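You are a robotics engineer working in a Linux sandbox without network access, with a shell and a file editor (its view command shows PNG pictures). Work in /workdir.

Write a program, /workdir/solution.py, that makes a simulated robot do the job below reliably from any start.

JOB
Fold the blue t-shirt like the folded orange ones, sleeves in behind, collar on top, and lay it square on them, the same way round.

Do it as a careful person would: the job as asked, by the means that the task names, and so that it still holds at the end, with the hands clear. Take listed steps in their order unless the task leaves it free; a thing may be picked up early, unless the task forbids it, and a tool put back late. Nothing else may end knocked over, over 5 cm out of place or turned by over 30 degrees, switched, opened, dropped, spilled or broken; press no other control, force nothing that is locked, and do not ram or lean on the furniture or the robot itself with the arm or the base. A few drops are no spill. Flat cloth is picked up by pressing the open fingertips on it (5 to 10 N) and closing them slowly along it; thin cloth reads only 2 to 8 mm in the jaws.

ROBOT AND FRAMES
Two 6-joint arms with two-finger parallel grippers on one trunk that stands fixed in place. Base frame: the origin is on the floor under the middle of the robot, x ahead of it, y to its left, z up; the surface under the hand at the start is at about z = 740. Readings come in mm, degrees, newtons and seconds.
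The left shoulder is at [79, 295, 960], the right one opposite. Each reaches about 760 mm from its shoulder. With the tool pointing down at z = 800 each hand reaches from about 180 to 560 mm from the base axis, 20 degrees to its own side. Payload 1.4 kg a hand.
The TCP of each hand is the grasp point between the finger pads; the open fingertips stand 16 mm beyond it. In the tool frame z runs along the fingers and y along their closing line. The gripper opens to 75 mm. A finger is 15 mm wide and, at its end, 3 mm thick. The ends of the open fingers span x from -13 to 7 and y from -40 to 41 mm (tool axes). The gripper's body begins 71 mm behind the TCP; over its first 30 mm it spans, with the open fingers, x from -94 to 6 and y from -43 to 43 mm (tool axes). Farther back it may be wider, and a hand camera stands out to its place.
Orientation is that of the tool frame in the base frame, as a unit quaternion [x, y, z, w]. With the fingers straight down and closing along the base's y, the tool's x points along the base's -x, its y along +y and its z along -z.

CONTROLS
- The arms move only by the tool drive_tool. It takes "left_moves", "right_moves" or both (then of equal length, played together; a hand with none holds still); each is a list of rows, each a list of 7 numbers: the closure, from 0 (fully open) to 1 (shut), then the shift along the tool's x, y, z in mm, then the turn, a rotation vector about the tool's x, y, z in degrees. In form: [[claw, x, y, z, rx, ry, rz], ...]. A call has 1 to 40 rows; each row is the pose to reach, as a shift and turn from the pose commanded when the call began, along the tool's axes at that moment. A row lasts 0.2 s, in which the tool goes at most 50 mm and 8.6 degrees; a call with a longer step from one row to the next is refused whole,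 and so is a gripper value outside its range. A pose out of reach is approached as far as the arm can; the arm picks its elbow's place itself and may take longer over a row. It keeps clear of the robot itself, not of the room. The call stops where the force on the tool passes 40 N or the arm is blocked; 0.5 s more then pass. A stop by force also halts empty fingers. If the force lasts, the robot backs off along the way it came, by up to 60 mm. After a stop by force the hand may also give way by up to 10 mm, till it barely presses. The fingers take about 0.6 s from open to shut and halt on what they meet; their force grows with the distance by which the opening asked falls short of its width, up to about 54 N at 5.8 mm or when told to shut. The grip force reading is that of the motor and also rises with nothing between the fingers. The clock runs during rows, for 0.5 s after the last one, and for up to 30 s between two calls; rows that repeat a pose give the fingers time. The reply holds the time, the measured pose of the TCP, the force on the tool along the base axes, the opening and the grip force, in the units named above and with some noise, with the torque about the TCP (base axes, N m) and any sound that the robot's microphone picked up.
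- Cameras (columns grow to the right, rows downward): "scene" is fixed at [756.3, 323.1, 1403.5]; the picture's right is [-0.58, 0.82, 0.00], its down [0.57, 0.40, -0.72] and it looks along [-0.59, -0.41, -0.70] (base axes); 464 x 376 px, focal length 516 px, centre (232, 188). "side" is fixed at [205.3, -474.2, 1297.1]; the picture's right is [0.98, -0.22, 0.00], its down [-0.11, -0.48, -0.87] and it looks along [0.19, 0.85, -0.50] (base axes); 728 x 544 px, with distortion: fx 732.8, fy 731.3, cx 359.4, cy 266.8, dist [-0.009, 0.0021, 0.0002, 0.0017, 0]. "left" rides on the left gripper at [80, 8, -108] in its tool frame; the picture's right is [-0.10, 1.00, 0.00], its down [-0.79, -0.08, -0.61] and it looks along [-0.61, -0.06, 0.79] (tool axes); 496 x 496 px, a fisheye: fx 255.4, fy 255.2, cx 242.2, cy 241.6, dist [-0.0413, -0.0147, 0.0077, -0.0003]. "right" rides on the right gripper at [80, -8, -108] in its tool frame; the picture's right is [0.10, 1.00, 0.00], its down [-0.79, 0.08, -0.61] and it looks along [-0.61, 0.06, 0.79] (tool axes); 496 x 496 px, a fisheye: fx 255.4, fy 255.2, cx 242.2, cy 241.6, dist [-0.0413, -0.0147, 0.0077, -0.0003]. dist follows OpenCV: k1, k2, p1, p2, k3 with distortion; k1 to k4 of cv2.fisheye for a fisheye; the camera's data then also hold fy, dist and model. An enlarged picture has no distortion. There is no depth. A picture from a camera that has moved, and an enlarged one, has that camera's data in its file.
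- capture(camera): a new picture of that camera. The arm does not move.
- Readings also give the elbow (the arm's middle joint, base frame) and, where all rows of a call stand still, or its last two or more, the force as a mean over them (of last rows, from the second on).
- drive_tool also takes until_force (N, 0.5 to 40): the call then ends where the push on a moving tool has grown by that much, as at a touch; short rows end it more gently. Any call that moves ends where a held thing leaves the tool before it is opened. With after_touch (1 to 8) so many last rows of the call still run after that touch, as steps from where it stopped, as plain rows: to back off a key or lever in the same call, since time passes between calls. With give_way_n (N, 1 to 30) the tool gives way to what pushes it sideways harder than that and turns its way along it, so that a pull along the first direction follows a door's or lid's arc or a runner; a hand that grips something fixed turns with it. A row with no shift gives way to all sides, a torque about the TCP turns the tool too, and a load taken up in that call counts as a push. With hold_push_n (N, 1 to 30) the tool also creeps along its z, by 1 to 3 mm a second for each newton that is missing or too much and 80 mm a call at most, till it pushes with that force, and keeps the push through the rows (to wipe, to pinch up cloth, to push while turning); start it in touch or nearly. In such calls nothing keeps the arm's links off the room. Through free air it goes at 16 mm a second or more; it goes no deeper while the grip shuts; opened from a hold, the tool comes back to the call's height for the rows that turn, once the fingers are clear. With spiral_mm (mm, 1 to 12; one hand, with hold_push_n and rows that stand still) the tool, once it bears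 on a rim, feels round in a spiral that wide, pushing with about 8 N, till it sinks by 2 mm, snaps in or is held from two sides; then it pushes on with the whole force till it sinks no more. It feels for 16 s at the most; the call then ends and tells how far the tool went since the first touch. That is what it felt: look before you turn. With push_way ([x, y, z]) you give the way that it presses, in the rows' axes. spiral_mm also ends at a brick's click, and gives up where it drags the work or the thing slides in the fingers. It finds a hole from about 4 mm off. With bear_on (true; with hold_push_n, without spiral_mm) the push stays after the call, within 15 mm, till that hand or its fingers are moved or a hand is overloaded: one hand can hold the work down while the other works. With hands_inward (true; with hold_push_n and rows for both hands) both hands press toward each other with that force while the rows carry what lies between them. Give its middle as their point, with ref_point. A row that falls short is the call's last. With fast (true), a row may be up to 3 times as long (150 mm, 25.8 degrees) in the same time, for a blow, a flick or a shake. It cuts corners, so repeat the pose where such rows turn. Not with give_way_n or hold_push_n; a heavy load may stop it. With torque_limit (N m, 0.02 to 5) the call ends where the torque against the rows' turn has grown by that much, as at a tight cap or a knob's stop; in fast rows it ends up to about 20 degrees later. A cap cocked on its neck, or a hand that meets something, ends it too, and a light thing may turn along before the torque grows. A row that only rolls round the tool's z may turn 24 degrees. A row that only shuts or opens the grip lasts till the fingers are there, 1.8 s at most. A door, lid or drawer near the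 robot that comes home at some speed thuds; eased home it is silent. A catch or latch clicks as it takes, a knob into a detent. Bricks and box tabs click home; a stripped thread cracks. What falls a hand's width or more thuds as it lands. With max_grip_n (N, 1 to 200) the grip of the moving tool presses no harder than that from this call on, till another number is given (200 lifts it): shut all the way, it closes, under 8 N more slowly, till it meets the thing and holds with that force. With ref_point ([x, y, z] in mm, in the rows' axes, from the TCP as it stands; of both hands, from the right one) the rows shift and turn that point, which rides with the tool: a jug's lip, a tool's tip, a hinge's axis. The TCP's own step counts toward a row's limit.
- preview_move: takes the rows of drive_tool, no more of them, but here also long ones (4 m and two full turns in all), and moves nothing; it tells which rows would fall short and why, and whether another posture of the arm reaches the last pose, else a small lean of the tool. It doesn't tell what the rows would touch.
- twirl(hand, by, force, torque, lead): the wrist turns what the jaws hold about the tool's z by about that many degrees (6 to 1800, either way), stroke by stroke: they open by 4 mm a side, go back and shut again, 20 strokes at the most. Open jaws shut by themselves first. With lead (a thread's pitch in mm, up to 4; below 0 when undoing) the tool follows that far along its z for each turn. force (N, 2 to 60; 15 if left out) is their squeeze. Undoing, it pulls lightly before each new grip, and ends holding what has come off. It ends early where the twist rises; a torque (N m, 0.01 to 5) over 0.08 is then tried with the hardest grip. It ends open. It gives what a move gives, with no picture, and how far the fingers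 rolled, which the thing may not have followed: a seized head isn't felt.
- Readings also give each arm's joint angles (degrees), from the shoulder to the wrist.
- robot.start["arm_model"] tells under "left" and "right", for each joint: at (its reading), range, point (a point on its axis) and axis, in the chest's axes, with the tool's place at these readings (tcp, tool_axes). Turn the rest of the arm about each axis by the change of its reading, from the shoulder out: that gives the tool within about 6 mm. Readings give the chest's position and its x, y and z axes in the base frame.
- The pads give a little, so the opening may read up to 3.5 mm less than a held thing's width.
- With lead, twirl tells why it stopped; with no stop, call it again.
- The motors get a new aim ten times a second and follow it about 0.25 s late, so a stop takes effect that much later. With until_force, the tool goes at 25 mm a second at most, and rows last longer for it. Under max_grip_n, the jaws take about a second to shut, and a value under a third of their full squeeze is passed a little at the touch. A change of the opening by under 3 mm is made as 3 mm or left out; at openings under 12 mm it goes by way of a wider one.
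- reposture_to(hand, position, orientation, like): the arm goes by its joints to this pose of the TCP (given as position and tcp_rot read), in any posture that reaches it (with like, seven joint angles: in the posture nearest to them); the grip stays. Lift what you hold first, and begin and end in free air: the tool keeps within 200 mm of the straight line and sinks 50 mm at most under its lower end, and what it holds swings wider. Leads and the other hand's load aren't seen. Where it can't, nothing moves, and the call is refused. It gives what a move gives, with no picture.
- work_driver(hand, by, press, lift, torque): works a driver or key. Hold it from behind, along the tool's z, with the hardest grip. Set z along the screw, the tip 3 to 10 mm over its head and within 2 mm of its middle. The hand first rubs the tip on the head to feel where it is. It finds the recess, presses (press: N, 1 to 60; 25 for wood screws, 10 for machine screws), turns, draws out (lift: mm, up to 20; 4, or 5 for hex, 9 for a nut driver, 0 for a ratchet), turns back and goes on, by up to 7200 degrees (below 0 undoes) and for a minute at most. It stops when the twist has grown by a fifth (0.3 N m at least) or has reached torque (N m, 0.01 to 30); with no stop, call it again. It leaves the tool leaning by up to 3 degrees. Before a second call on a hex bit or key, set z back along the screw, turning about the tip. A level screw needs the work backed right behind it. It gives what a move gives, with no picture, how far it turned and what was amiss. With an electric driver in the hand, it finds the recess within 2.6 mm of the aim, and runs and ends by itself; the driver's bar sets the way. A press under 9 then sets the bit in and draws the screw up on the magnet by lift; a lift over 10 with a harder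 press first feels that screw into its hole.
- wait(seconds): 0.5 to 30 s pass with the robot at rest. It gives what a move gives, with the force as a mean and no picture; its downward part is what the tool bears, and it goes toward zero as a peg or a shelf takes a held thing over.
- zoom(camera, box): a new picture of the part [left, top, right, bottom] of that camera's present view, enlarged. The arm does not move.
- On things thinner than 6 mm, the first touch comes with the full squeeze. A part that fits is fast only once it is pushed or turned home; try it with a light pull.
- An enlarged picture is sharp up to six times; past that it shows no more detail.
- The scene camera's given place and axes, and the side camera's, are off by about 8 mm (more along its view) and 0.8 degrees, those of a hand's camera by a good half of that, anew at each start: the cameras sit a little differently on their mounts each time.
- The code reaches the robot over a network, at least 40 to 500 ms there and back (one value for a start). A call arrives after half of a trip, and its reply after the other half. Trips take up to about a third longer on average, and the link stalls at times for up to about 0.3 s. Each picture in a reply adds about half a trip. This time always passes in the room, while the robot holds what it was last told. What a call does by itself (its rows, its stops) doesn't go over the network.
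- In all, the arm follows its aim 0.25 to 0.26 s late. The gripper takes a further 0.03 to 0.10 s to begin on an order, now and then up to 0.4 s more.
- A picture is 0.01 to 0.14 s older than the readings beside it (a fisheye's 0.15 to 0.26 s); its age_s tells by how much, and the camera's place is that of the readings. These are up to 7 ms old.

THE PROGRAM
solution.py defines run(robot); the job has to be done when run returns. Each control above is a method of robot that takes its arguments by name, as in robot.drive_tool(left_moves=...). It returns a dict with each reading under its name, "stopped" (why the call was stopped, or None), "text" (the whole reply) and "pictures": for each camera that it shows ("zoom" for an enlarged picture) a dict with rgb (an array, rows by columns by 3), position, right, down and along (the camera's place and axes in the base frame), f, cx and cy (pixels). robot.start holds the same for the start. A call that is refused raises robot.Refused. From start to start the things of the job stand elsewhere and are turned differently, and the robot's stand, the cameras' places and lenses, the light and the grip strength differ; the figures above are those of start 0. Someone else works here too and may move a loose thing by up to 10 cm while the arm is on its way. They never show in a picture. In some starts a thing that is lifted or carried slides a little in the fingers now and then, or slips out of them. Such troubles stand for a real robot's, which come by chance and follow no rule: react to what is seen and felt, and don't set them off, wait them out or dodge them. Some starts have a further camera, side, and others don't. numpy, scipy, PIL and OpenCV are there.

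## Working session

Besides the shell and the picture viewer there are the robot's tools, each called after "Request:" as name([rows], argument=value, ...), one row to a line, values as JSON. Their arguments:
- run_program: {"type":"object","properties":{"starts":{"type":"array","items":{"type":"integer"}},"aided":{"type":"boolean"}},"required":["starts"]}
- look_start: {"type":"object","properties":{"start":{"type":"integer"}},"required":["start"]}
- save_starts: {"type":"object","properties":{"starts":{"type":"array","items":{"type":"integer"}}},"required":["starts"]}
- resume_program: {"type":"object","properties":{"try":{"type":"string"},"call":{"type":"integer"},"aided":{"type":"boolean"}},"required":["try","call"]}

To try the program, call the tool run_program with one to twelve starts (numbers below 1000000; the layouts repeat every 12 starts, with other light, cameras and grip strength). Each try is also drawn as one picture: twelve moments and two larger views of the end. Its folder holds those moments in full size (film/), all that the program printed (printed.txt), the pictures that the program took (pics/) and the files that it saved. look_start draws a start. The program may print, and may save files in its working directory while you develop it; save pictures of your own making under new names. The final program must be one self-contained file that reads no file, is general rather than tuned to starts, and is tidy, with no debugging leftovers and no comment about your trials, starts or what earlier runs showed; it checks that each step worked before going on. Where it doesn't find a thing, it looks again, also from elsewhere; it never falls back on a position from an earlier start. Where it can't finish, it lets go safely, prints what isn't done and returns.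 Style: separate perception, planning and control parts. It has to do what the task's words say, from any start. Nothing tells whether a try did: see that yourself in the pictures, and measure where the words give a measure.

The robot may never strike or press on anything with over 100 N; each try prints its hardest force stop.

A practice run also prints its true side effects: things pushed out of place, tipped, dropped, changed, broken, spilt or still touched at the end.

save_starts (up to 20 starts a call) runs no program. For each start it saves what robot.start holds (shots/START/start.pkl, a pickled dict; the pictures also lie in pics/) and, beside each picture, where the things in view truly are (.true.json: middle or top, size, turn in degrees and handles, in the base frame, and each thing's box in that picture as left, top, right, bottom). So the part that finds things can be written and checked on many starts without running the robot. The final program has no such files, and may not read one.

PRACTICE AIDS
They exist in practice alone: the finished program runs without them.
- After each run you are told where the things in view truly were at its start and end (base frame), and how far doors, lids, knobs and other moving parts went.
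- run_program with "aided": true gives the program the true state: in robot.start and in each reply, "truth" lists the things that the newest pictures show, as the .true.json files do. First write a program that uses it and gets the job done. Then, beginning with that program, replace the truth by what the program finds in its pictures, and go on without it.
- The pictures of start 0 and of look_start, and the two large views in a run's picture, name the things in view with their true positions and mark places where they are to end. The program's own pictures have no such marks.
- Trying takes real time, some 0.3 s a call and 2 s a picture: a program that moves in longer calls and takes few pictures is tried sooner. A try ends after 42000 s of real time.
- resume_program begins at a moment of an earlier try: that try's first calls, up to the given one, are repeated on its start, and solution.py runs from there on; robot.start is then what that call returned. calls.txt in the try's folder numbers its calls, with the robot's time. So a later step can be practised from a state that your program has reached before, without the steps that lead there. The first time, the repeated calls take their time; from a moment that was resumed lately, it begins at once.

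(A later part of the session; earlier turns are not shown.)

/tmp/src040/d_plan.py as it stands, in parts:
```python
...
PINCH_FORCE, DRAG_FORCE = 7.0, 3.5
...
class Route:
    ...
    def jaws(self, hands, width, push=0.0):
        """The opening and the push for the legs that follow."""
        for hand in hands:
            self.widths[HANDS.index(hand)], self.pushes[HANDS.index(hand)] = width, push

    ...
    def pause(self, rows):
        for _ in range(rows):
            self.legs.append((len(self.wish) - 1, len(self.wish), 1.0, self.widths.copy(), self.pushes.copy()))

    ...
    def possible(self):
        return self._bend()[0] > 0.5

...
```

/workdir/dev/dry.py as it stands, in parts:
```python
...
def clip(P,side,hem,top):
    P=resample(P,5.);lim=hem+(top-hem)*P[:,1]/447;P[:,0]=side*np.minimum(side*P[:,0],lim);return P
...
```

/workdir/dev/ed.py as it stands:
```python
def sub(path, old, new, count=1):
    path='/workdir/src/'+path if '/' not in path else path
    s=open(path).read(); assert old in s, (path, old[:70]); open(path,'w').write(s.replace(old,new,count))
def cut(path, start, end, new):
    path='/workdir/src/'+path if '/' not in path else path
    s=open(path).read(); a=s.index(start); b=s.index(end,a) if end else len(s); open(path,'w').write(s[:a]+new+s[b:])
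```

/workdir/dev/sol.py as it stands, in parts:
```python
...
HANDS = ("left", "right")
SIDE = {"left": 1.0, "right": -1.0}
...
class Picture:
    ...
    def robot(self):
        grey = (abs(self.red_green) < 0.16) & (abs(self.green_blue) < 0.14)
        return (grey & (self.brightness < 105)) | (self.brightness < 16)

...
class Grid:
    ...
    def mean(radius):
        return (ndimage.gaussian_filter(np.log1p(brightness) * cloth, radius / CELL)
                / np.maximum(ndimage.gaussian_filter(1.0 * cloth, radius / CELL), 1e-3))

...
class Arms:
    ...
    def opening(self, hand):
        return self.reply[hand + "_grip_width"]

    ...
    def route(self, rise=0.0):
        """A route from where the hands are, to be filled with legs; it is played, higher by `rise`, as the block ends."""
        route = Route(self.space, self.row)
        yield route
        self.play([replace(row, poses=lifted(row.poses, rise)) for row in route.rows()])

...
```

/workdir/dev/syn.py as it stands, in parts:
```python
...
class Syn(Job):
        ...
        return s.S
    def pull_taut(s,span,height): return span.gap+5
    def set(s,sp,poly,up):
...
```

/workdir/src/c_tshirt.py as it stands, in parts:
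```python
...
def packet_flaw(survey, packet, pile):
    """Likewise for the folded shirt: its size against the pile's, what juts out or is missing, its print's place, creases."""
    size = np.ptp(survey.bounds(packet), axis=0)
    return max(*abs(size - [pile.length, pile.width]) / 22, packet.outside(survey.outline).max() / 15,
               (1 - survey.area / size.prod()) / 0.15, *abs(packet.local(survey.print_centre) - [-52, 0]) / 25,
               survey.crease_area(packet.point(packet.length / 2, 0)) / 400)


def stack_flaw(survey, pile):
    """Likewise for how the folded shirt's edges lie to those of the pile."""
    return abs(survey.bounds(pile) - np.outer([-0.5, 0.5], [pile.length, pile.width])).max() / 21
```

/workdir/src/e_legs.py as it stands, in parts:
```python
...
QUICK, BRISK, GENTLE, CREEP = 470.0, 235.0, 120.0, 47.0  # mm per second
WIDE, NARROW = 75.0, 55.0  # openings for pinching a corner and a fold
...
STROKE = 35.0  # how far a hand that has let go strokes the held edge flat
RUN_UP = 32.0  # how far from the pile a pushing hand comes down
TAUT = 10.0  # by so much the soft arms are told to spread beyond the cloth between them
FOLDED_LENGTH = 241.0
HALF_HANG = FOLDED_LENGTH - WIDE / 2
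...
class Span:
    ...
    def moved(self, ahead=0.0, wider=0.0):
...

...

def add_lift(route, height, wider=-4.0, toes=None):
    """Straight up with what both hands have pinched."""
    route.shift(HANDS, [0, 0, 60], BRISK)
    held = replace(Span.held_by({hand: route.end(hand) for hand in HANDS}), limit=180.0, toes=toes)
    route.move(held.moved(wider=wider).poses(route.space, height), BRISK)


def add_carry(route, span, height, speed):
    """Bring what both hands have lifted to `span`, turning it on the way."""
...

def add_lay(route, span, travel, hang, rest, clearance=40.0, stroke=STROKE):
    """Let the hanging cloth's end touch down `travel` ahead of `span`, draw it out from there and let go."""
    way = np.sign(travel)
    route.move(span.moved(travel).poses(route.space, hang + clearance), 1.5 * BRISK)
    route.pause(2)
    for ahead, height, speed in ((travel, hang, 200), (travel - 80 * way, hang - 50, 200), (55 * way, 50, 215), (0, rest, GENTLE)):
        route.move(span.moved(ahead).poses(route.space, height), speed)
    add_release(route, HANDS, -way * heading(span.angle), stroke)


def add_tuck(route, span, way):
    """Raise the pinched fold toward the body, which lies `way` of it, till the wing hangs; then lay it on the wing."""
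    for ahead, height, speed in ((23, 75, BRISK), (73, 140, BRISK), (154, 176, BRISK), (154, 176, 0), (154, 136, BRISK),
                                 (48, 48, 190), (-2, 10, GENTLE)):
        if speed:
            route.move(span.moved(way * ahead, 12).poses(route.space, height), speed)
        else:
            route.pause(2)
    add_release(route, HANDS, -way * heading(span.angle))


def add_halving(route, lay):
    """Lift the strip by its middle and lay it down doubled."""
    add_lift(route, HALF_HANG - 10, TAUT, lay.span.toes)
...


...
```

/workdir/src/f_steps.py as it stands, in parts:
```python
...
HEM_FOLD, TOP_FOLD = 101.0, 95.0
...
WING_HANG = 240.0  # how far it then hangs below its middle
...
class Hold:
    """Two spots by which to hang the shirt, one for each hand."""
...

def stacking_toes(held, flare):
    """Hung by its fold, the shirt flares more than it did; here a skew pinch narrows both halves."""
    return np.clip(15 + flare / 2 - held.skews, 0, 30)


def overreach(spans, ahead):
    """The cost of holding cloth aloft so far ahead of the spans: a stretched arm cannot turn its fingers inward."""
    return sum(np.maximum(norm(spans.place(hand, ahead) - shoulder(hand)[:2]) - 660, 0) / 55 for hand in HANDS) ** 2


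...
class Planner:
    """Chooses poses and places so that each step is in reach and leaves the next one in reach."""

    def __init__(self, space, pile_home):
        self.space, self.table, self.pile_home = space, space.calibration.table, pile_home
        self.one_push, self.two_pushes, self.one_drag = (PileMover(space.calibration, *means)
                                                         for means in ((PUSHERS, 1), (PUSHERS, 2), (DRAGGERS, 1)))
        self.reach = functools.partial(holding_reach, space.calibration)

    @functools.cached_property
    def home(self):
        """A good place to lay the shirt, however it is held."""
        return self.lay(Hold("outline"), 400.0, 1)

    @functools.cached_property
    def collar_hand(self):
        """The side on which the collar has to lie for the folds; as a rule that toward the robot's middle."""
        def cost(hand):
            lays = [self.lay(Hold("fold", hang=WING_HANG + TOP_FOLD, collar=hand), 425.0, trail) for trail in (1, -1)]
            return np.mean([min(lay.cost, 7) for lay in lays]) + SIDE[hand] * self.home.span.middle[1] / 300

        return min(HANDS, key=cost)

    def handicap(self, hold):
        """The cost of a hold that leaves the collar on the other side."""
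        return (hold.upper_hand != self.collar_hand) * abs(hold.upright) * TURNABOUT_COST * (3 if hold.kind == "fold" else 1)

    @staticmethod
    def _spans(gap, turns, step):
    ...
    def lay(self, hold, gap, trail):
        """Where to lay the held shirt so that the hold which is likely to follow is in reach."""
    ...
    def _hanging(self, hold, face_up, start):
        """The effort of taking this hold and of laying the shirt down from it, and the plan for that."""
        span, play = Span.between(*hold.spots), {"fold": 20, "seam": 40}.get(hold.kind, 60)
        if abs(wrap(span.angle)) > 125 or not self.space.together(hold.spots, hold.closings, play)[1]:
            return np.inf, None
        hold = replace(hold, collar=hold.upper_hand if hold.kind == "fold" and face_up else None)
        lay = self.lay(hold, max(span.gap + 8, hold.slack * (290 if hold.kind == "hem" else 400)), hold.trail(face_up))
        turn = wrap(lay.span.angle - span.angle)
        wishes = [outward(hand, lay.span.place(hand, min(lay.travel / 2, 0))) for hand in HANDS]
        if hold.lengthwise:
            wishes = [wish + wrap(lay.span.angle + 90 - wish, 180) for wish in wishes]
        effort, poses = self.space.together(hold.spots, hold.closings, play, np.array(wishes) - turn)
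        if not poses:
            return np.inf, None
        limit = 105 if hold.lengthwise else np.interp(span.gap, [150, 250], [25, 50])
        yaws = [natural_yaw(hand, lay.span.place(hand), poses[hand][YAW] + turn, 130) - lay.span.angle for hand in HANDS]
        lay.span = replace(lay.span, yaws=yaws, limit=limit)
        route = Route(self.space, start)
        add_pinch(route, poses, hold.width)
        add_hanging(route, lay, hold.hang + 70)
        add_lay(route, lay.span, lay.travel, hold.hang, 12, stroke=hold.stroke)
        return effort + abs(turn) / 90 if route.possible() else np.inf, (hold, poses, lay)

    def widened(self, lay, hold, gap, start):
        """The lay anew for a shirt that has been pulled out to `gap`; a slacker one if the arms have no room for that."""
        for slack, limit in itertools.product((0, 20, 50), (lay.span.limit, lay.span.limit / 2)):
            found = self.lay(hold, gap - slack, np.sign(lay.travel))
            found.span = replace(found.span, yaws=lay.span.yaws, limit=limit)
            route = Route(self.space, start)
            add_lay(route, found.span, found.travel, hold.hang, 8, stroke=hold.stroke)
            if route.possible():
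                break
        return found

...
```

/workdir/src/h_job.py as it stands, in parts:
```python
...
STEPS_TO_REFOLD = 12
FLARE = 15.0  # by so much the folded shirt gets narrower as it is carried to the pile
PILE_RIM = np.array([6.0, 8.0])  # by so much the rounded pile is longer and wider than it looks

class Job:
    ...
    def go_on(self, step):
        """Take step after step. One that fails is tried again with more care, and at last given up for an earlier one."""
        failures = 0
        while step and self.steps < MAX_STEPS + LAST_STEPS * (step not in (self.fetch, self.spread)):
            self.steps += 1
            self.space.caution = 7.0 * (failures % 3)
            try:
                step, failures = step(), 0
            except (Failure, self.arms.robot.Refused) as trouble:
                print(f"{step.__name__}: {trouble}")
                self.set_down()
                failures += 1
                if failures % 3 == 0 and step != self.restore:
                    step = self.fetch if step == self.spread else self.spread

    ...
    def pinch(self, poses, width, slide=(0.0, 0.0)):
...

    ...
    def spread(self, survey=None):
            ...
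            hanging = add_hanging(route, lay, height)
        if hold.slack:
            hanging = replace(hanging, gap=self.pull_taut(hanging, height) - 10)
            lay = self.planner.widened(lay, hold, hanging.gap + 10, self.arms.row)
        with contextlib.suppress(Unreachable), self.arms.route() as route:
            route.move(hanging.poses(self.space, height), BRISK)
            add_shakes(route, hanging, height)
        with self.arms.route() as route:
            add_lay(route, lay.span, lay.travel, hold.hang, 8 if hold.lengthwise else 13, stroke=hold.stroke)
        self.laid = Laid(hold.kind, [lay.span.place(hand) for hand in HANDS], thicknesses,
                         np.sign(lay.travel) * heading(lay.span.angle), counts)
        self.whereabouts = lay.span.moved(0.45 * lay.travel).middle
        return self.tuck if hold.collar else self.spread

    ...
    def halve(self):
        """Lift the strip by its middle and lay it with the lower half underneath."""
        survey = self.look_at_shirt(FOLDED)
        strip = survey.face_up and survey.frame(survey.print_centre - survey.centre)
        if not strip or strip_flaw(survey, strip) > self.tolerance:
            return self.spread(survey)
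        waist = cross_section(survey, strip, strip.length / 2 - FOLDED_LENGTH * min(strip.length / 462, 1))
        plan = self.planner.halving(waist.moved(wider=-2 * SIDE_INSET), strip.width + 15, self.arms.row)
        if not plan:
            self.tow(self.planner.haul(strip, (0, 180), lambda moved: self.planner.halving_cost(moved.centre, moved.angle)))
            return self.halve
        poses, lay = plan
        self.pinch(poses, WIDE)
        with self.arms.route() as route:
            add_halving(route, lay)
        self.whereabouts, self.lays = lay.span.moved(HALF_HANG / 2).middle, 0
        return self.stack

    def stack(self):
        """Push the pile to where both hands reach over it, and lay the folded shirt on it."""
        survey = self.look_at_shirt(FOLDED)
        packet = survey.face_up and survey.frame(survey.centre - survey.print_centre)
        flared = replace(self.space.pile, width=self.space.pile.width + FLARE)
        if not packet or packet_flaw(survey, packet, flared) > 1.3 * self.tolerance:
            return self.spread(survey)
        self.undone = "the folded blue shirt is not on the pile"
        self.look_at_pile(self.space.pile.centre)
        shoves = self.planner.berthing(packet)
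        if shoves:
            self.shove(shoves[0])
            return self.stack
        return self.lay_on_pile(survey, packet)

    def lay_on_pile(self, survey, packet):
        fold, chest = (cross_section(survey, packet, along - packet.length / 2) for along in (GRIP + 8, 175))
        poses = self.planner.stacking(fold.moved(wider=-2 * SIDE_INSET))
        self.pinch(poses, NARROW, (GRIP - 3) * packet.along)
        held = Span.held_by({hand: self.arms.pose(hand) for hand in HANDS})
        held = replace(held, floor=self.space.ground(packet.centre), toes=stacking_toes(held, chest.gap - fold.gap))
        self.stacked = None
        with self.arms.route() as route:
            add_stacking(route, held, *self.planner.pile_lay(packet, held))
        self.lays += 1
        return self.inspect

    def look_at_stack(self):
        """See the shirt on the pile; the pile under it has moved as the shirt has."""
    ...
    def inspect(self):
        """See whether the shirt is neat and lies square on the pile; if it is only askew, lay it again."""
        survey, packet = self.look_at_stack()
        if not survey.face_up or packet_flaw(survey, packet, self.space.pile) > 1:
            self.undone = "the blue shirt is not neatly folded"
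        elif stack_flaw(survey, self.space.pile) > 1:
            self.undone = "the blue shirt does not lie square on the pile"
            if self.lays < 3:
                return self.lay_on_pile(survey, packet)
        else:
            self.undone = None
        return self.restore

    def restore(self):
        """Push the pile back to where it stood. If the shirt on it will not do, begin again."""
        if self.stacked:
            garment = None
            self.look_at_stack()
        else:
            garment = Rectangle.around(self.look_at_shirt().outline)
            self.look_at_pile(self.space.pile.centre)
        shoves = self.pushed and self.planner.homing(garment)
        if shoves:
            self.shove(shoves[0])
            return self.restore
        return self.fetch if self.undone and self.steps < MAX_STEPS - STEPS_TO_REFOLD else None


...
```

```bash
cd /workdir; cat src/d_plan.py
```

```text
# ======================================================================================
# Planning: where the arms can be, and routes for both of them
# ======================================================================================

SHELF_LOW, SHELF_HIGH = np.array([-200.0, -437.0, 600.0]), np.array([163.0, 437.0, 862.0])
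MAST, MAST_RADIUS, UPPER_ARM_RADIUS = np.array([-40.0, 0.0]), 27.0, 48.0
# Balls that wrap an arm: the link that carries each, its place from that link's end, and its radius.
BALLS = np.array([[1, 0, 0, 0, 51], [1, 0, 0, -100, 48], [2, -200, 0, -8, 34], [2, -155, -10, -3, 32], [2, -101, -5, 4, 27],
                  [2, -51, -11, -1, 27], [2, 12, -10, -3, 42], [3, 2, 3, -7, 38], [3, 64, 5, -1, 42],
                  [4, -10, 42, -76, 20], [4, -10, -51, -68, 16], [4, -88, 35, -84, 12], [4, -88, -52, -78, 12],
                  [4, -40, 0, -121, 30], [4, 33, 0, -123, 12], [4, 83, 8, -130, 18],
                  [4, -2, 35, -15, 12], [4, -7, -34, -18, 14]], float)
ABOVE_FINGERS = slice(0, -2)
BERTH = BALLS[:, 4] + np.r_[27, 6, 8, 15, 8, 4, 3, np.zeros(8), 6, 0, 0]  # some need more room from the other arm
PINCH_FORCE, DRAG_FORCE = 7.0, 3.5


class Unreachable(Failure):
    """The arms cannot go where a plan wants them."""


def arm_balls(hand, q):
    points, axes = arm_chain(hand, q)
    links, places = BALLS[:, 0].astype(int), BALLS[:, 1:4] * [1, SIDE[hand], 1]
    return points[..., links, :] + (axes[..., links, :, :] @ places[..., None])[..., 0]


def body_gap(hand, balls):
    """How far an arm keeps from the shelf that carries it, from the mast and from its own upper arm."""
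    shelf = norm(np.maximum(np.maximum(SHELF_LOW - balls, balls - SHELF_HIGH), 0))
    gaps = np.minimum(shelf, norm(balls[..., :2] - MAST) - MAST_RADIUS)
    out, way = balls - shoulder(hand), balls[..., :1, :] - shoulder(hand)
    share = np.clip((out * way).sum(-1) / (way * way).sum(-1), -0.4, 1)
    own = np.where(BALLS[:, 0] > 2, norm(out - share[..., None] * way) - UPPER_ARM_RADIUS, np.inf)
    return (np.minimum(gaps, own) - BALLS[:, 4]).min(-1)


def arms_gap(left, right):
    squares = ((left ** 2).sum(-1)[..., :, None] + (right ** 2).sum(-1)[..., None, :]
               - 2 * left @ np.swapaxes(right, -1, -2))
    return (np.sqrt(np.maximum(squares, 0)) - BERTH[:, None] - BERTH).min((-1, -2))


def lean_share(height):
    """How much of a slope may go into leaning: none for a pinch, little near the table."""
    return np.clip(height / 120, 0.3, 1.0) if height else 0.0


def sloping(hand, points, yaws, slopes, share):
    """Poses whose fingers slope away from the shoulder."""
    off = np.radians(outward(hand, points) - yaws)
    tilts = slopes * (np.cos(off) if share else 1.0)
    return np.stack(np.broadcast_arrays(*np.moveaxis(points, -1, 0), yaws, tilts, share * slopes * np.sin(off)), -1)


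@dataclass
class Stance:
    """Poses of a hand at one place, with what each costs and the balls round the arm as it touches and as it presses."""
    poses: np.ndarray
    costs: np.ndarray
    balls: np.ndarray


class Space:
    """Tells how much room the arms have: in their joints, from the robot, the table and the pile."""

    def __init__(self, calibration, pile=None):
        self.calibration, self.pile = calibration, pile
        self.caution = 0.0  # added to the room between the arms, after the robot has found it too little

    def room(self, hand, poses, push=0.0):
        """Margins of one arm, scaled so that 0 is just enough and 5 is ample, and the balls round it."""
        joints = joints_for(hand, poses)
        readings = joints - self.calibration.errors[hand][:6]
        if push:
            joints = readings = readings + yielding(hand, joints, push)
        balls = arm_balls(hand, (joints + readings) / 2)
        below = balls[..., 2] - TABLE_Z + 8 * push
        if self.pile:
            below = np.minimum(below, np.maximum(below - PILE_HEIGHT, self.pile.outside(balls)))
        gaps = [(body_gap(hand, arm_balls(hand, readings)) - 4) / 2,
                ((below - BALLS[:, 4])[..., ABOVE_FINGERS].min(-1) - 4) / 2]
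        return np.concatenate([joint_margins(readings) - 2, np.stack(gaps, -1)], -1), balls

    def margins(self, poses):
        """All margins for poses of both hands, which stand side by side in the last axis but one."""
        (left, left_balls), (right, right_balls) = (self.room(hand, poses[..., i, :]) for i, hand in enumerate(HANDS))
        return np.concatenate([left, right, (arms_gap(left_balls, right_balls)[..., None] - 6) / 4], -1)

    def ground(self, place):
        return PILE_HEIGHT if self.pile and self.pile.outside(place) < 5 else 0.0

    def settle(self, hand, place, height, yaw):
        """The pose at this place and yaw that slopes just enough to leave the arm room."""
        slopes = np.arange(0.0, 86.0, 5.0)
        poses = sloping(hand, at_height(place, height), natural_yaw(hand, place, yaw), slopes, lean_share(height))
        return poses[np.argmax(np.minimum(self.room(hand, poses)[0].min(-1), 9) - slopes / 30)]

    def settle_both(self, places, height, yaws, wished_tilts):
        """Likewise for two hands so near that they could meet. A change of tilt wrings the cloth, and worse if the
        fingers turn away from the other hand; a lean only bends it."""
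        tilts, leans = (a.ravel() for a in np.meshgrid(np.arange(-50.0, 81, 5), lean_share(height) * np.arange(-70.0, 71, 7)))
        stances = []
        for hand, place, other, yaw, wish in zip(HANDS, places, places[::-1], yaws, wished_tilts):
            poses = np.stack(np.broadcast_arrays(*at_height(place, height), yaw, tilts, leans), -1)
            margins, balls = self.room(hand, poses)
            inward = (tilts - wish) * np.sign(heading(yaw) @ (other - place))
            costs = (np.maximum(inward / 30, -inward / 15) ** 2 + (leans / 70) ** 2
                     + (np.maximum(7 - margins.min(-1), 0) / 3) ** 2 + np.maximum(2 - margins.min(-1), 0) ** 2)
            best = np.argsort(costs)[:130]
            stances.append(Stance(poses[best], costs[best], balls[best]))
        left, right = stances
        costs = left.costs[:, None] + right.costs + (np.maximum(36 - arms_gap(left.balls[:, None], right.balls), 0) / 14) ** 2
        i, j = np.unravel_index(costs.argmin(), costs.shape)
        return {"left": left.poses[i], "right": right.poses[j]}

    def stance(self, hand, place, closing, play, wish=None, slide=(0.0, 0.0), tilt=0.0):
        """The ways to pinch at `place`, closing within `play` of `closing`; those near the yaw `wish` and `tilt` cost less."""
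        turns = np.arange(-play, play + 1, 10.0 if play > 15 else 5.0)
        senses, turns, tilts = (a.ravel() for a in np.meshgrid([-90, 90], turns, np.arange(0, 46, 5.0)))
        ground = self.ground(place)
        poses = sloping(hand, at_height(place, ground), natural_yaw(hand, place, closing + senses + turns), 0, 0)
        poses[:, TILT] = tilts
        (free, balls), (pressed, pressed_balls) = self.room(hand, poses), self.room(hand, poses, PINCH_FORCE)
        fingertips = place + np.multiply.outer([0.5, -0.5], OPENING * heading(poses[:, YAW] + 90))
        least = np.minimum(np.minimum(free, pressed).min(-1), -self.calibration.table.outside(fingertips).max(0) / 2)
        if any(slide):
            least = np.minimum(least, self.room(hand, poses - np.r_[slide, 0, 0, 0, 0])[0].min(-1))
        if self.pile and not ground:
            least = np.minimum(least, (self.pile.outside(balls[:, -2:]).min(-1) - 14) / 2)
        costs = abs(tilts - tilt) / 45 + (turns / (play + 10)) ** 2 + np.maximum(6 - least, 0) / 4
        if wish is not None:
            costs += np.clip(abs(wrap(poses[:, YAW] - wish)) - play, 0, 70) / 40
        good = np.nonzero(least > 1.5)[0]
        good = good[np.argsort(costs[good])[:140]]
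        return Stance(poses[good], costs[good], np.stack([balls[good], pressed_balls[good]], 1))

    def together(self, places, closings, play, wishes=(None, None), slide=(0.0, 0.0), tilts=(0.0, 0.0)):
        """The cost and the poses of the best way for both hands to pinch at once; no poses if there is none."""
        left, right = (self.stance(*asked, play, wish, slide, tilt)
                       for *asked, wish, tilt in zip(HANDS, places, closings, wishes, tilts))
        gaps = arms_gap(left.balls[:, None], right.balls).min(-1)
        costs = np.where(gaps > 13 + self.caution, left.costs[:, None] + right.costs + np.maximum(25 - gaps, 0) / 12, np.inf)
        if not np.isfinite(costs).any():
            return np.inf, None
        i, j = np.unravel_index(costs.argmin(), costs.shape)
        return costs[i, j], {"left": left.poses[i], "right": right.poses[j]}


class Reach:
    """A table of the room that an arm has, by place and direction, in the best of some poses."""

    GRID, STEP = Grid((-210, -1020), (840, 1050), 30.0), 15.0

    def __init__(self, space, hand, poses_for, push=0.0):
        ways = np.arange(0.0, 360.0 + self.STEP, self.STEP)
        near = abs(norm(self.GRID.points - shoulder(hand)[:2]) - 480) < 350
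        self.table = np.full((*self.GRID.shape, len(ways)), -30.0)
        for poses in poses_for(self.GRID.points[near][:, None], ways):
            self.table[near] = np.maximum(self.table[near], space.room(hand, poses, push)[0].min(-1))

    def cost(self, places, *ways):
        """Nothing where the arm has ample room in one of these directions, and much where it has none."""
        cells = np.moveaxis(self.GRID.to_cells(np.atleast_2d(places)), -1, 0)[::-1]
        margin = np.max([ndimage.map_coordinates(self.table, np.broadcast_arrays(*cells, way % 360 / self.STEP),
                                                 order=1, mode="nearest") for way in ways], 0)
        return np.maximum(6 - margin, 0) / 5 + 1.5 * np.clip(2.5 - margin, 0, 12)


@functools.lru_cache(None)
def holding_reach(calibration, hand, height):
    """The reach, by yaw, of a hand that holds cloth at this height or pinches it on the table."""
    def poses_for(places, yaws):
        for slope in (0.0, 15.0, 30.0, 45.0, 60.0) if height < 100 else (40.0, 60.0, 80.0):
            yield sloping(hand, at_height(places, height), yaws, slope, lean_share(height))

    return Reach(Space(calibration), hand, poses_for, 0.0 if height else PINCH_FORCE)


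ROW_SECONDS = 0.2
TURN_SPEED, LADEN_TURN_SPEED = 100.0, 60.0  # degrees per second; the soft wrists trail in quick turns
CLOSE_GAP = 170.0  # hands nearer to each other than this would wring cloth out of the jaws in quick turns


def lifted(pose, by):
    return pose + [0, 0, by, 0, 0, 0]


def placed(pose, place, height):
    return np.r_[at_height(place, height), pose[3:]]


@dataclass
class Row:
    """Both hands' poses, openings and downward pushes at the end of one row of the drive."""
    poses: np.ndarray
    widths: np.ndarray
    pushes: np.ndarray


class Route:
    """A path of both hands, put together leg by leg; `rows` bends it to where the arms can be."""

    def __init__(self, space, start):
        self.space = space
        self.wish, self.slack, self.legs = [start.poses], [np.zeros((2, 6))], []
        self.widths, self.pushes = start.widths.copy(), np.zeros(2)

    def end(self, hand):
        return self.wish[-1][HANDS.index(hand)]

    @property
    def gap(self):
        return norm(self.end("left")[:3] - self.end("right")[:3])

    def jaws(self, hands, width, push=0.0):
        """The opening and the push for the legs that follow."""
        for hand in hands:
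            self.widths[HANDS.index(hand)], self.pushes[HANDS.index(hand)] = width, push

    def move(self, goals, speed=300.0, exact=False):
        """Straight to `goals`, in one row at least; the turn of the tools may give unless `exact`."""
        start = self.wish[-1]
        goal = np.array([goals.get(hand, self.end(hand)) for hand in HANDS])
        count = int(max(norm(goal[:, :3] - start[:, :3]).max() / 40, abs(goal - start)[:, 3:].max() / 12)) + 1
        for poses in np.linspace(start, goal, count + 1)[1:]:
            self.wish.append(poses)
            self.slack.append(np.array([self._slack(pose, width, push > 0 or (exact and hand in goals))
                                        for hand, pose, width, push in zip(HANDS, poses, self.widths, self.pushes)]))
        self.legs.append((len(self.wish) - 1 - count, len(self.wish), speed, self.widths.copy(), self.pushes.copy()))

    def shift(self, hands, by, speed=300.0, exact=False):
        self.move({hand: self.end(hand) + np.r_[by, 0, 0, 0] for hand in hands}, speed, exact)

    def pause(self, rows):
        for _ in range(rows):
            self.legs.append((len(self.wish) - 1, len(self.wish), 1.0, self.widths.copy(), self.pushes.copy()))

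    @staticmethod
    def _slack(pose, width, exact):
        """How far a pose may stray: a hand that holds cloth keeps its place, a low one its level."""
        if exact:
            return np.zeros(6)
        aloft = np.clip((pose[2] - TABLE_Z - 20) / 120, 0, 1)
        shift = 30.0 * max(aloft - 0.6, 0) / 0.4 if width > 0 else 0.0
        return np.array([shift, shift, shift / 2, 6 + 9 * aloft, 8 + 14 * aloft, 0.5 + 20 * aloft])

    def _bend(self):
        """The poses nearest to the wished ones that leave the arms room, changing smoothly."""
        wish, slack = np.array(self.wish), np.array(self.slack)
        count = len(wish)
        steps = sparse.kron(sparse.diags([1.0, -1.0], [0, 1], (count - 1, count)), sparse.eye(12))
        steps = steps @ sparse.diags((slack / [8, 8, 8, 5, 5, 5]).ravel())
        keep = sparse.eye(12 * count) + steps.T @ steps
        probes = np.r_[np.zeros((1, 12)), 0.01 * np.eye(12)].reshape(13, 1, 2, 6)
        x, best = np.zeros_like(wish), (-np.inf, wish)
        for attempt in range(24):
            margins = self.space.margins(wish + slack * (x + probes))
            least = margins[0][slack.any((1, 2))].min(initial=9.0)
            best = max(best, (least, wish + slack * x), key=lambda found: found[0])
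            if least > 3.5 or (attempt > 9 and best[0] > 1.5):
                break
            wants = 1.5 * np.logaddexp(0, 5 - margins)
            slopes = np.moveaxis(wants[1:] - wants[0], 0, -1) / 0.01
            blocks = np.swapaxes(slopes, 1, 2) @ slopes
            curvature = keep + sparse.bsr_matrix((blocks, np.arange(count), np.arange(count + 1)))
            step = spsolve(curvature.tocsc(), keep @ x.ravel() + (slopes * wants[0][..., None]).sum(1).ravel())
            x -= np.clip(step.reshape(x.shape), -0.8, 0.8) * (1.0 if attempt < 6 else 0.5)
        return best

    def possible(self):
        return self._bend()[0] > 0.5

    def rows(self):
        least, poses = self._bend()
        if least < -1.5:
            raise Unreachable("the arms have no room for this move")
        rows = []
        for first, end, speed, widths, pushes in self.legs:
            leg = poses[first:end]
            steps = np.diff(leg, axis=0)
            turn_speed = TURN_SPEED if widths.any() or norm(leg[0, 0, :3] - leg[0, 1, :3]) > CLOSE_GAP else LADEN_TURN_SPEED
            seconds = np.maximum(norm(steps[..., :3]) / speed, norm(steps[..., 3:]) / turn_speed).max(-1, initial=1e-6)
            clock = np.r_[0.0, np.cumsum(seconds)]
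            for moment in np.linspace(0, clock[-1], int(clock[-1] / ROW_SECONDS) + 2)[1:]:
                pose = [np.interp(moment, clock, track) for track in leg.reshape(-1, 12).T]
                rows.append(Row(np.reshape(pose, (2, 6)), widths, pushes))
        return rows
```

```bash
cd /workdir; cat dev/hh.py dev/fake.py dev/ed.py
```

```text
"hem lay and what follows per layout"
from geo import *
ST={}
for d in sorted(glob.glob('/workdir/runs/03[238]_start*')+glob.glob('/workdir/runs/040_start*')):
    s=sorted(glob.glob(d+'/state_*'))
    if s: ST[int(d.split('start')[1])%12]=s[0][14:-4]
def setup(n):
    d=pickle.load(open(f'/workdir/runs/{ST[n]}.pkl','rb'));home=d['pile']
    if n==5: d=pickle.load(open(sorted(glob.glob('/workdir/runs/040_start89/state_*'))[-1],'rb'))
    sp=Space(d['calibration'],d['pile']);return Planner(sp,home),d
def L(l): return f'{f0(l.span.middle)} {l.span.angle:.0f} T{l.travel:.0f} c{l.cost:.1f}'
def one(n):
    P,d=setup(n);t=time.time();out=[f'== {n} H {P.collar_hand} home {L(P.home)} {time.time()-t:.0f}s'];bad=OTHER[P.collar_hand]
    for name,h,gap,tr in[('hem',Hold('hem',hang=HEM_HANG),285,-1)]+[('bad',Hold('seam',upright=1 if bad=='right' else -1,hang=393),420,tr) for tr in(1,-1)]:
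        t=time.time();l=P.lay(h,gap,tr);out.append(f'   {name} {L(l)} next {[round(float(P._pinch_cost(s,p)),1) for s,p,e in P._sequels(h,l.span,tr)]} {time.time()-t:.0f}s')
    return '\n'.join(out)
if __name__=='__main__':
    from multiprocessing import Pool
    with Pool(2) as p:
        for x in p.imap(one,map(int,sys.argv[1:])): print(x)
"""kinematic stand-in to catch errors before a slow run"""
from kit import *
def frame_joints(h,p,R):
    yaw,lean,tilt=Rotation.from_matrix(R@TOOL_DOWN).as_euler("ZXY",degrees=True);return joints_for(h,np.r_[p+16*R[:,2],yaw,-tilt,lean])
class Fake:
    class Refused(Exception):pass
    def __init__(s,st,aim=None):
        s.start=pickle.load(open(f'/workdir/shots/{st}/start.pkl','rb'));s.st=st;s.t=0;s.verbose=True
        s.truth=pickle.load(open(f'/workdir/dev/cal_{st}.pkl','rb'))[2];s.start['truth']=s.truth
        s.p={h:(np.array(s.start[h+'_position']),Rotation.from_quat(s.start[h+'_tcp_rot']).as_matrix()) for h in HANDS}
        if aim:
            a=pickle.load(open(f'/workdir/runs/{aim}.pkl','rb'));s.p=dict(a) if isinstance(a,dict) else dict(zip(HANDS,a));s.start.update(s.reply())
    def reply(s):
        r={'stopped':None,'text':'','time_s':round(s.t,1),'truth':s.truth}
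        for h in HANDS:
            r[h+'_position']=s.p[h][0].tolist();r[h+'_tcp_rot']=Rotation.from_matrix(s.p[h][1]).as_quat();r[h+'_force']=[0,0,0];r[h+'_grip_width']=5.
            r[h+'_joint angles']=np.insert(frame_joints(h,*s.p[h]),2,0)
        return r
    def drive_tool(s,fast=False,**kw):
        for h in HANDS:
            if h+'_moves' not in kw: continue
            p0,R0=s.p[h];assert len(kw[h+'_moves'])<=40
            for row in kw[h+'_moves']:
                p,R=p0+R0@row[1:4],R0@rot_vector(row[4:]);k=3 if fast else 1
                assert 0<=row[0]<=1 and norm(p-s.p[h][0])<=50*k and norm(turn_between(s.p[h][1],R))<=8.6*k,(norm(p-s.p[h][0]),norm(turn_between(s.p[h][1],R)))
                s.p[h]=p,R
            n=len(kw[h+'_moves'])
        s.t+=n*.2+.8;return s.reply()
    def wait(s,seconds): s.t+=seconds;return s.reply()
    def capture(s,camera): return {'pictures':{camera:s.start['pictures'][camera]},'truth':s.truth}
    def zoom(s,camera,box): return {'pictures':{'zoom':s.start['pictures'][camera]},'truth':s.truth}
    def preview_move(s,**kw):
        Q={}
        for h in HANDS:
            p0,R0=s.p[h];Q[h]=np.array([frame_joints(h,p0+R0@row[1:4],R0@rot_vector(row[4:])) for row in kw[h+'_moves']])
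        m=[joint_margins(Q[h]) for h in HANDS];B=[arm_balls(h,Q[h]) for h in HANDS];b=[body_gap(h,x) for h,x in zip(HANDS,B)];g=arms_gap(*B)
        if s.verbose: print('preview',len(g),'joint',[int(v.min()) for v in m],'body',[int(v.min()) for v in b],'arms',int(g.min()),'at',g.argmin(),'roll',[int(abs(Q[h][:,5]).max()) for h in HANDS])
        return {'text':'every row is in reach'}
def sub(path, old, new, count=1):
    path='/workdir/src/'+path if '/' not in path else path
    s=open(path).read(); assert old in s, (path, old[:70]); open(path,'w').write(s.replace(old,new,count))
def cut(path, start, end, new):
    path='/workdir/src/'+path if '/' not in path else path
    s=open(path).read(); a=s.index(start); b=s.index(end,a) if end else len(s); open(path,'w').write(s[:a]+new+s[b:])
```

```bash
cd /workdir/dev; cat > /tmp/e.py <<'EOF'
from ed import *
cut('f_steps.py','''    @functools.cached_property
    def collar_hand''','''    def handicap''','''    @functools.cached_property
    def fold_costs(self):
        """With the collar at either hand, the costs of making the first long fold trailing ahead and toward the robot."""
        return {hand: [min(self.lay(Hold("fold", hang=WING_HANG + TOP_FOLD, collar=hand), 425.0, trail).cost, 7) for trail in (1, -1)]
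                for hand in HANDS}

    @functools.cached_property
    def collar_hand(self):
        """The side on which the collar has to lie for the folds; as a rule that toward the robot's middle."""
        return min(HANDS, key=lambda hand: np.mean(self.fold_costs[hand]) + SIDE[hand] * self.home.span.middle[1] / 300)

''')
sub('f_steps.py','''        add_lay(route, lay.span, lay.travel, hold.hang, 12, stroke=hold.stroke)
        return effort + abs(turn) / 90 if route.possible() else np.inf, (hold, poses, lay)''','''        add_spreading(route, lay, hold)
        if hold.collar:
            effort += 3 * np.clip(lay.cost - min(self.fold_costs[self.collar_hand]) - 1, 0, 4)
        return effort + abs(turn) / 90 if route.possible() else np.inf, (hold, poses, lay)''')
sub('f_steps.py','add_lay(route, found.span, found.travel, hold.hang, 8, stroke=hold.stroke)','add_spreading(route, found, hold)')
sub('h_job.py','add_lay(route, lay.span, lay.travel, hold.hang, 8 if hold.lengthwise else 13, stroke=hold.stroke)','add_spreading(route, lay, hold)')
sub('e_legs.py','def add_lay(route, span, travel, hang, rest, clearance=40.0, stroke=STROKE):','def add_lay(route, span, travel, hang, rest, clearance=CLEARANCE, stroke=STROKE):')
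sub('e_legs.py','RUN_UP = 32.0','CLEARANCE = 40.0  # between hanging cloth and the table\nRUN_UP = 32.0')
sub('e_legs.py','def add_tuck(','''def add_spreading(route, lay, hold):
    """Bring the hanging shirt to where its lay begins, and lay it out."""
    add_carry(route, lay.span.moved(lay.travel), hold.hang + CLEARANCE, 1.5 * BRISK)
    add_lay(route, lay.span, lay.travel, hold.hang, 8 if hold.lengthwise else 13, stroke=hold.stroke)


def add_tuck(''')
sub('e_legs.py','def add_lift(','''def add_second_bite(route, hands):
    """These jaws smooth out what they have pinched, press harder and shut again."""
    for share in (0.3, 0.6, 1.0, 1.0, 0.75, 0.5, 0.25, 0.0, 0.0):
        route.jaws(HANDS, 0.0, FIRM_FORCE)
        route.jaws(hands, share * WIDE, FIRM_FORCE)
        route.pause(1)


def add_lift(''')
sub('d_plan.py','PINCH_FORCE, DRAG_FORCE = 7.0, 3.5','PINCH_FORCE, FIRM_FORCE, DRAG_FORCE = 7.0, 9.5, 3.5')
sub('e_legs.py','FOLDED_LENGTH = 241.0','FOLDED_LENGTH = 246.0')
cut('f_steps.py','def stacking_toes','def overreach','''def stacking_toes(held, chest):
    """Hung by its fold, the shirt flares beyond the width that it had at its chest; here a skew pinch narrows both halves."""
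    return np.clip(np.interp(chest, [190, 240], [27, 43]) - held.skews, 0, 30)


''')
sub('h_job.py','stacking_toes(held, chest.gap - fold.gap)','stacking_toes(held, chest.gap)')
sub('h_job.py','''        self.pinch(poses, WIDE)
        with self.arms.route() as route:
            add_halving(route, lay)''','''        self.pinch_through(poses)
        with self.arms.route() as route:
            add_halving(route, lay)''')
sub('h_job.py','''    def pull_taut(''','''    def pinch_through(self, poses):
        """Pinch the strip, and once more where the jaws have missed the side that is folded in."""
        self.pinch(poses, WIDE)
        thin = [hand for hand in HANDS if self.arms.opening(hand) < FOUR_LAYERS]
        if thin:
            with contextlib.suppress(Unreachable), self.arms.route() as route:
                add_second_bite(route, thin)

    def pull_taut(''')
sub('h_job.py','PILE_RIM = ','FOUR_LAYERS = 4.9  # the least that they read in the jaws\nPILE_RIM = ')
cut('h_job.py','''        """See whether the shirt is neat and lies square''','''    def restore''','''        """See whether the shirt is neat and lies square on the pile; if it is only askew or flared, lay it again."""
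        survey, packet = self.look_at_stack()
        if not survey.face_up or packet_flaw(survey, packet, self.space.pile) > 1:
            self.undone = "the blue shirt is not neatly folded"
        elif stack_flaw(survey, self.space.pile) > 1:
            self.undone = "the blue shirt does not lie square on the pile"
        else:
            self.undone = None
        if self.undone and self.lays < 3 and survey.face_up and self.worth_laying(survey, packet):
            return self.lay_on_pile(survey, packet)
        return self.restore

''')
sub('h_job.py','''        flared = replace(self.space.pile, width=self.space.pile.width + FLARE)
        if not packet or packet_flaw(survey, packet, flared) > 1.3 * self.tolerance:''','''        if not packet or not self.worth_laying(survey, packet):''')
sub('h_job.py','''    def lay_on_pile(''','''    def worth_laying(self, survey, packet):
        return packet_flaw(survey, packet, replace(self.space.pile, width=self.space.pile.width + FLARE)) < 1.3 * self.tolerance

    def lay_on_pile(''')
sub('h_job.py','FLARE = 15.0  # by so much the folded shirt gets narrower as it is carried to the pile','FLARE = 8.0  # by so much the folded shirt can be made narrower as it is carried to the pile')
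sub('c_tshirt.py','abs(size - [pile.length, pile.width]) / 22','abs(size - [pile.length, pile.width]) / 24')
sub('c_tshirt.py','[pile.length, pile.width])).max() / 21','[pile.length, pile.width])).max() / 22')
sub('h_job.py','except (Failure, self.arms.robot.Refused) as trouble:','except (Failure, ValueError, self.arms.robot.Refused) as trouble:')
EOF
PYTHONPATH=. python3 /tmp/e.py && python3 build.py && export OMP_NUM_THREADS=1 && time python3 syn.py 5 8 4 1
```

```text
== 5
 -
  hem 2.6 up-0 gap 292 [[596, 386, 28, 15], [567, 96, 68, 45]] lay [660, 200] -20 T-480 c1.9
  seam 1.5 up1 gap 404 [[616, 60, -30, 45], [237, 198, 140, 45]] lay [540, 340] -15 T-418 c0.0
  fold 0.1 up1 gap 424 [[368, 603, 78, 0], [279, 188, 78, 15]] lay [360, 220] 0 T364 c2.6
 -
  hem 2.8 up-0 gap 275 [[571, 35, -51, 40], [302, 94, 23, 10]] lay [660, 180] -20 T-480 c1.9
  seam 2.2 up1 gap 389 [[606, 53, -30, 40], [241, 186, 140, 45]] lay [540, 340] -15 T-418 c0.0
  fold 0.1 up1 gap 422 [[372, 593, 74, 0], [256, 187, 74, 15]] lay [360, 220] 0 T364 c2.7 44s
== 8
 -
  hem 2.6 up-0 gap 291 [[567, -96, -73, 45], [580, -387, -41, 15]] lay [660, -200] 20 T-480 c1.8
  seam 2.0 up-1 gap 330 [[230, -209, -146, 45], [532, -77, 24, 25]] lay [340, -240] 10 T393 c0.7
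  seam 1.5 up-1 gap 400 [[540, 16, -63, 20], [656, -367, -53, 40]] lay [540, -260] 20 T-418 c0.4
  fold 0.1 up-1 gap 423 [[327, -110, -81, 5], [390, -528, -81, 0]] lay [360, -200] 0 T364 c2.8
 -
  hem 2.8 up-0 gap 276 [[307, -65, -37, 10], [581, -24, 43, 35]] lay [660, -180] 20 T-480 c1.8
  seam 2.4 up-1 gap 406 [[236, -187, -140, 45], [617, -48, 30, 45]] lay [540, -260] 20 T-418 c0.4
  fold 0.1 up-1 gap 423 [[258, -149, -71, 5], [399, -548, -71, 0]] lay [360, -200] 0 T364 c2.8 44s
== 4
 -
  outline 4.8 up-0 gap 290 [[540, -101, -75, 40], [583, -388, -37, 15]] lay [320, -280] 10 T350 c7.2
 -
  hem 2.8 up-0 gap 275 [[282, -185, -42, 20], [548, -114, 53, 30]] lay [640, -200] 25 T-480 c3.1
  seam 1.8 up-1 gap 414 [[215, -266, -135, 45], [590, -91, 25, 40]] lay [540, -260] 30 T-418 c1.7
  fold 0.1 up-1 gap 422 [[248, -201, -58, 15], [471, -559, -58, 5]] lay [360, -340] 15 T364 c7.1 37s
== 1
 -
  hem 2.6 up-0 gap 292 [[584, 312, 21, 15], [561, 21, -20, 40]] lay [640, 20] 5 T-480 c0.7
  seam 1.5 up1 gap 408 [[638, 165, 5, 40], [232, 130, 165, 35]] lay [320, 20] 5 T418 c0.0
  fold 0.1 up1 gap 421 [[517, 266, -86, 0], [549, -154, -86, 0]] lay [520, 40] 15 T-364 c2.2
 -
  hem 2.8 up0 gap 276 [[300, -62, 41, 0], [576, -78, 82, 30]] lay [660, 20] 5 T-480 c0.7
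  seam 1.8 up1 gap 410 [[628, 178, 5, 35], [219, 142, 165, 40]] lay [300, 20] 0 T418 c0.0
  fold 0.1 up1 gap 423 [[572, 299, -97, 0], [521, -121, -87, 0]] lay [520, 40] 15 T-364 c2.2 64s
real	1m49.119s
user	2m59.094s
sys	0m7.733s
```

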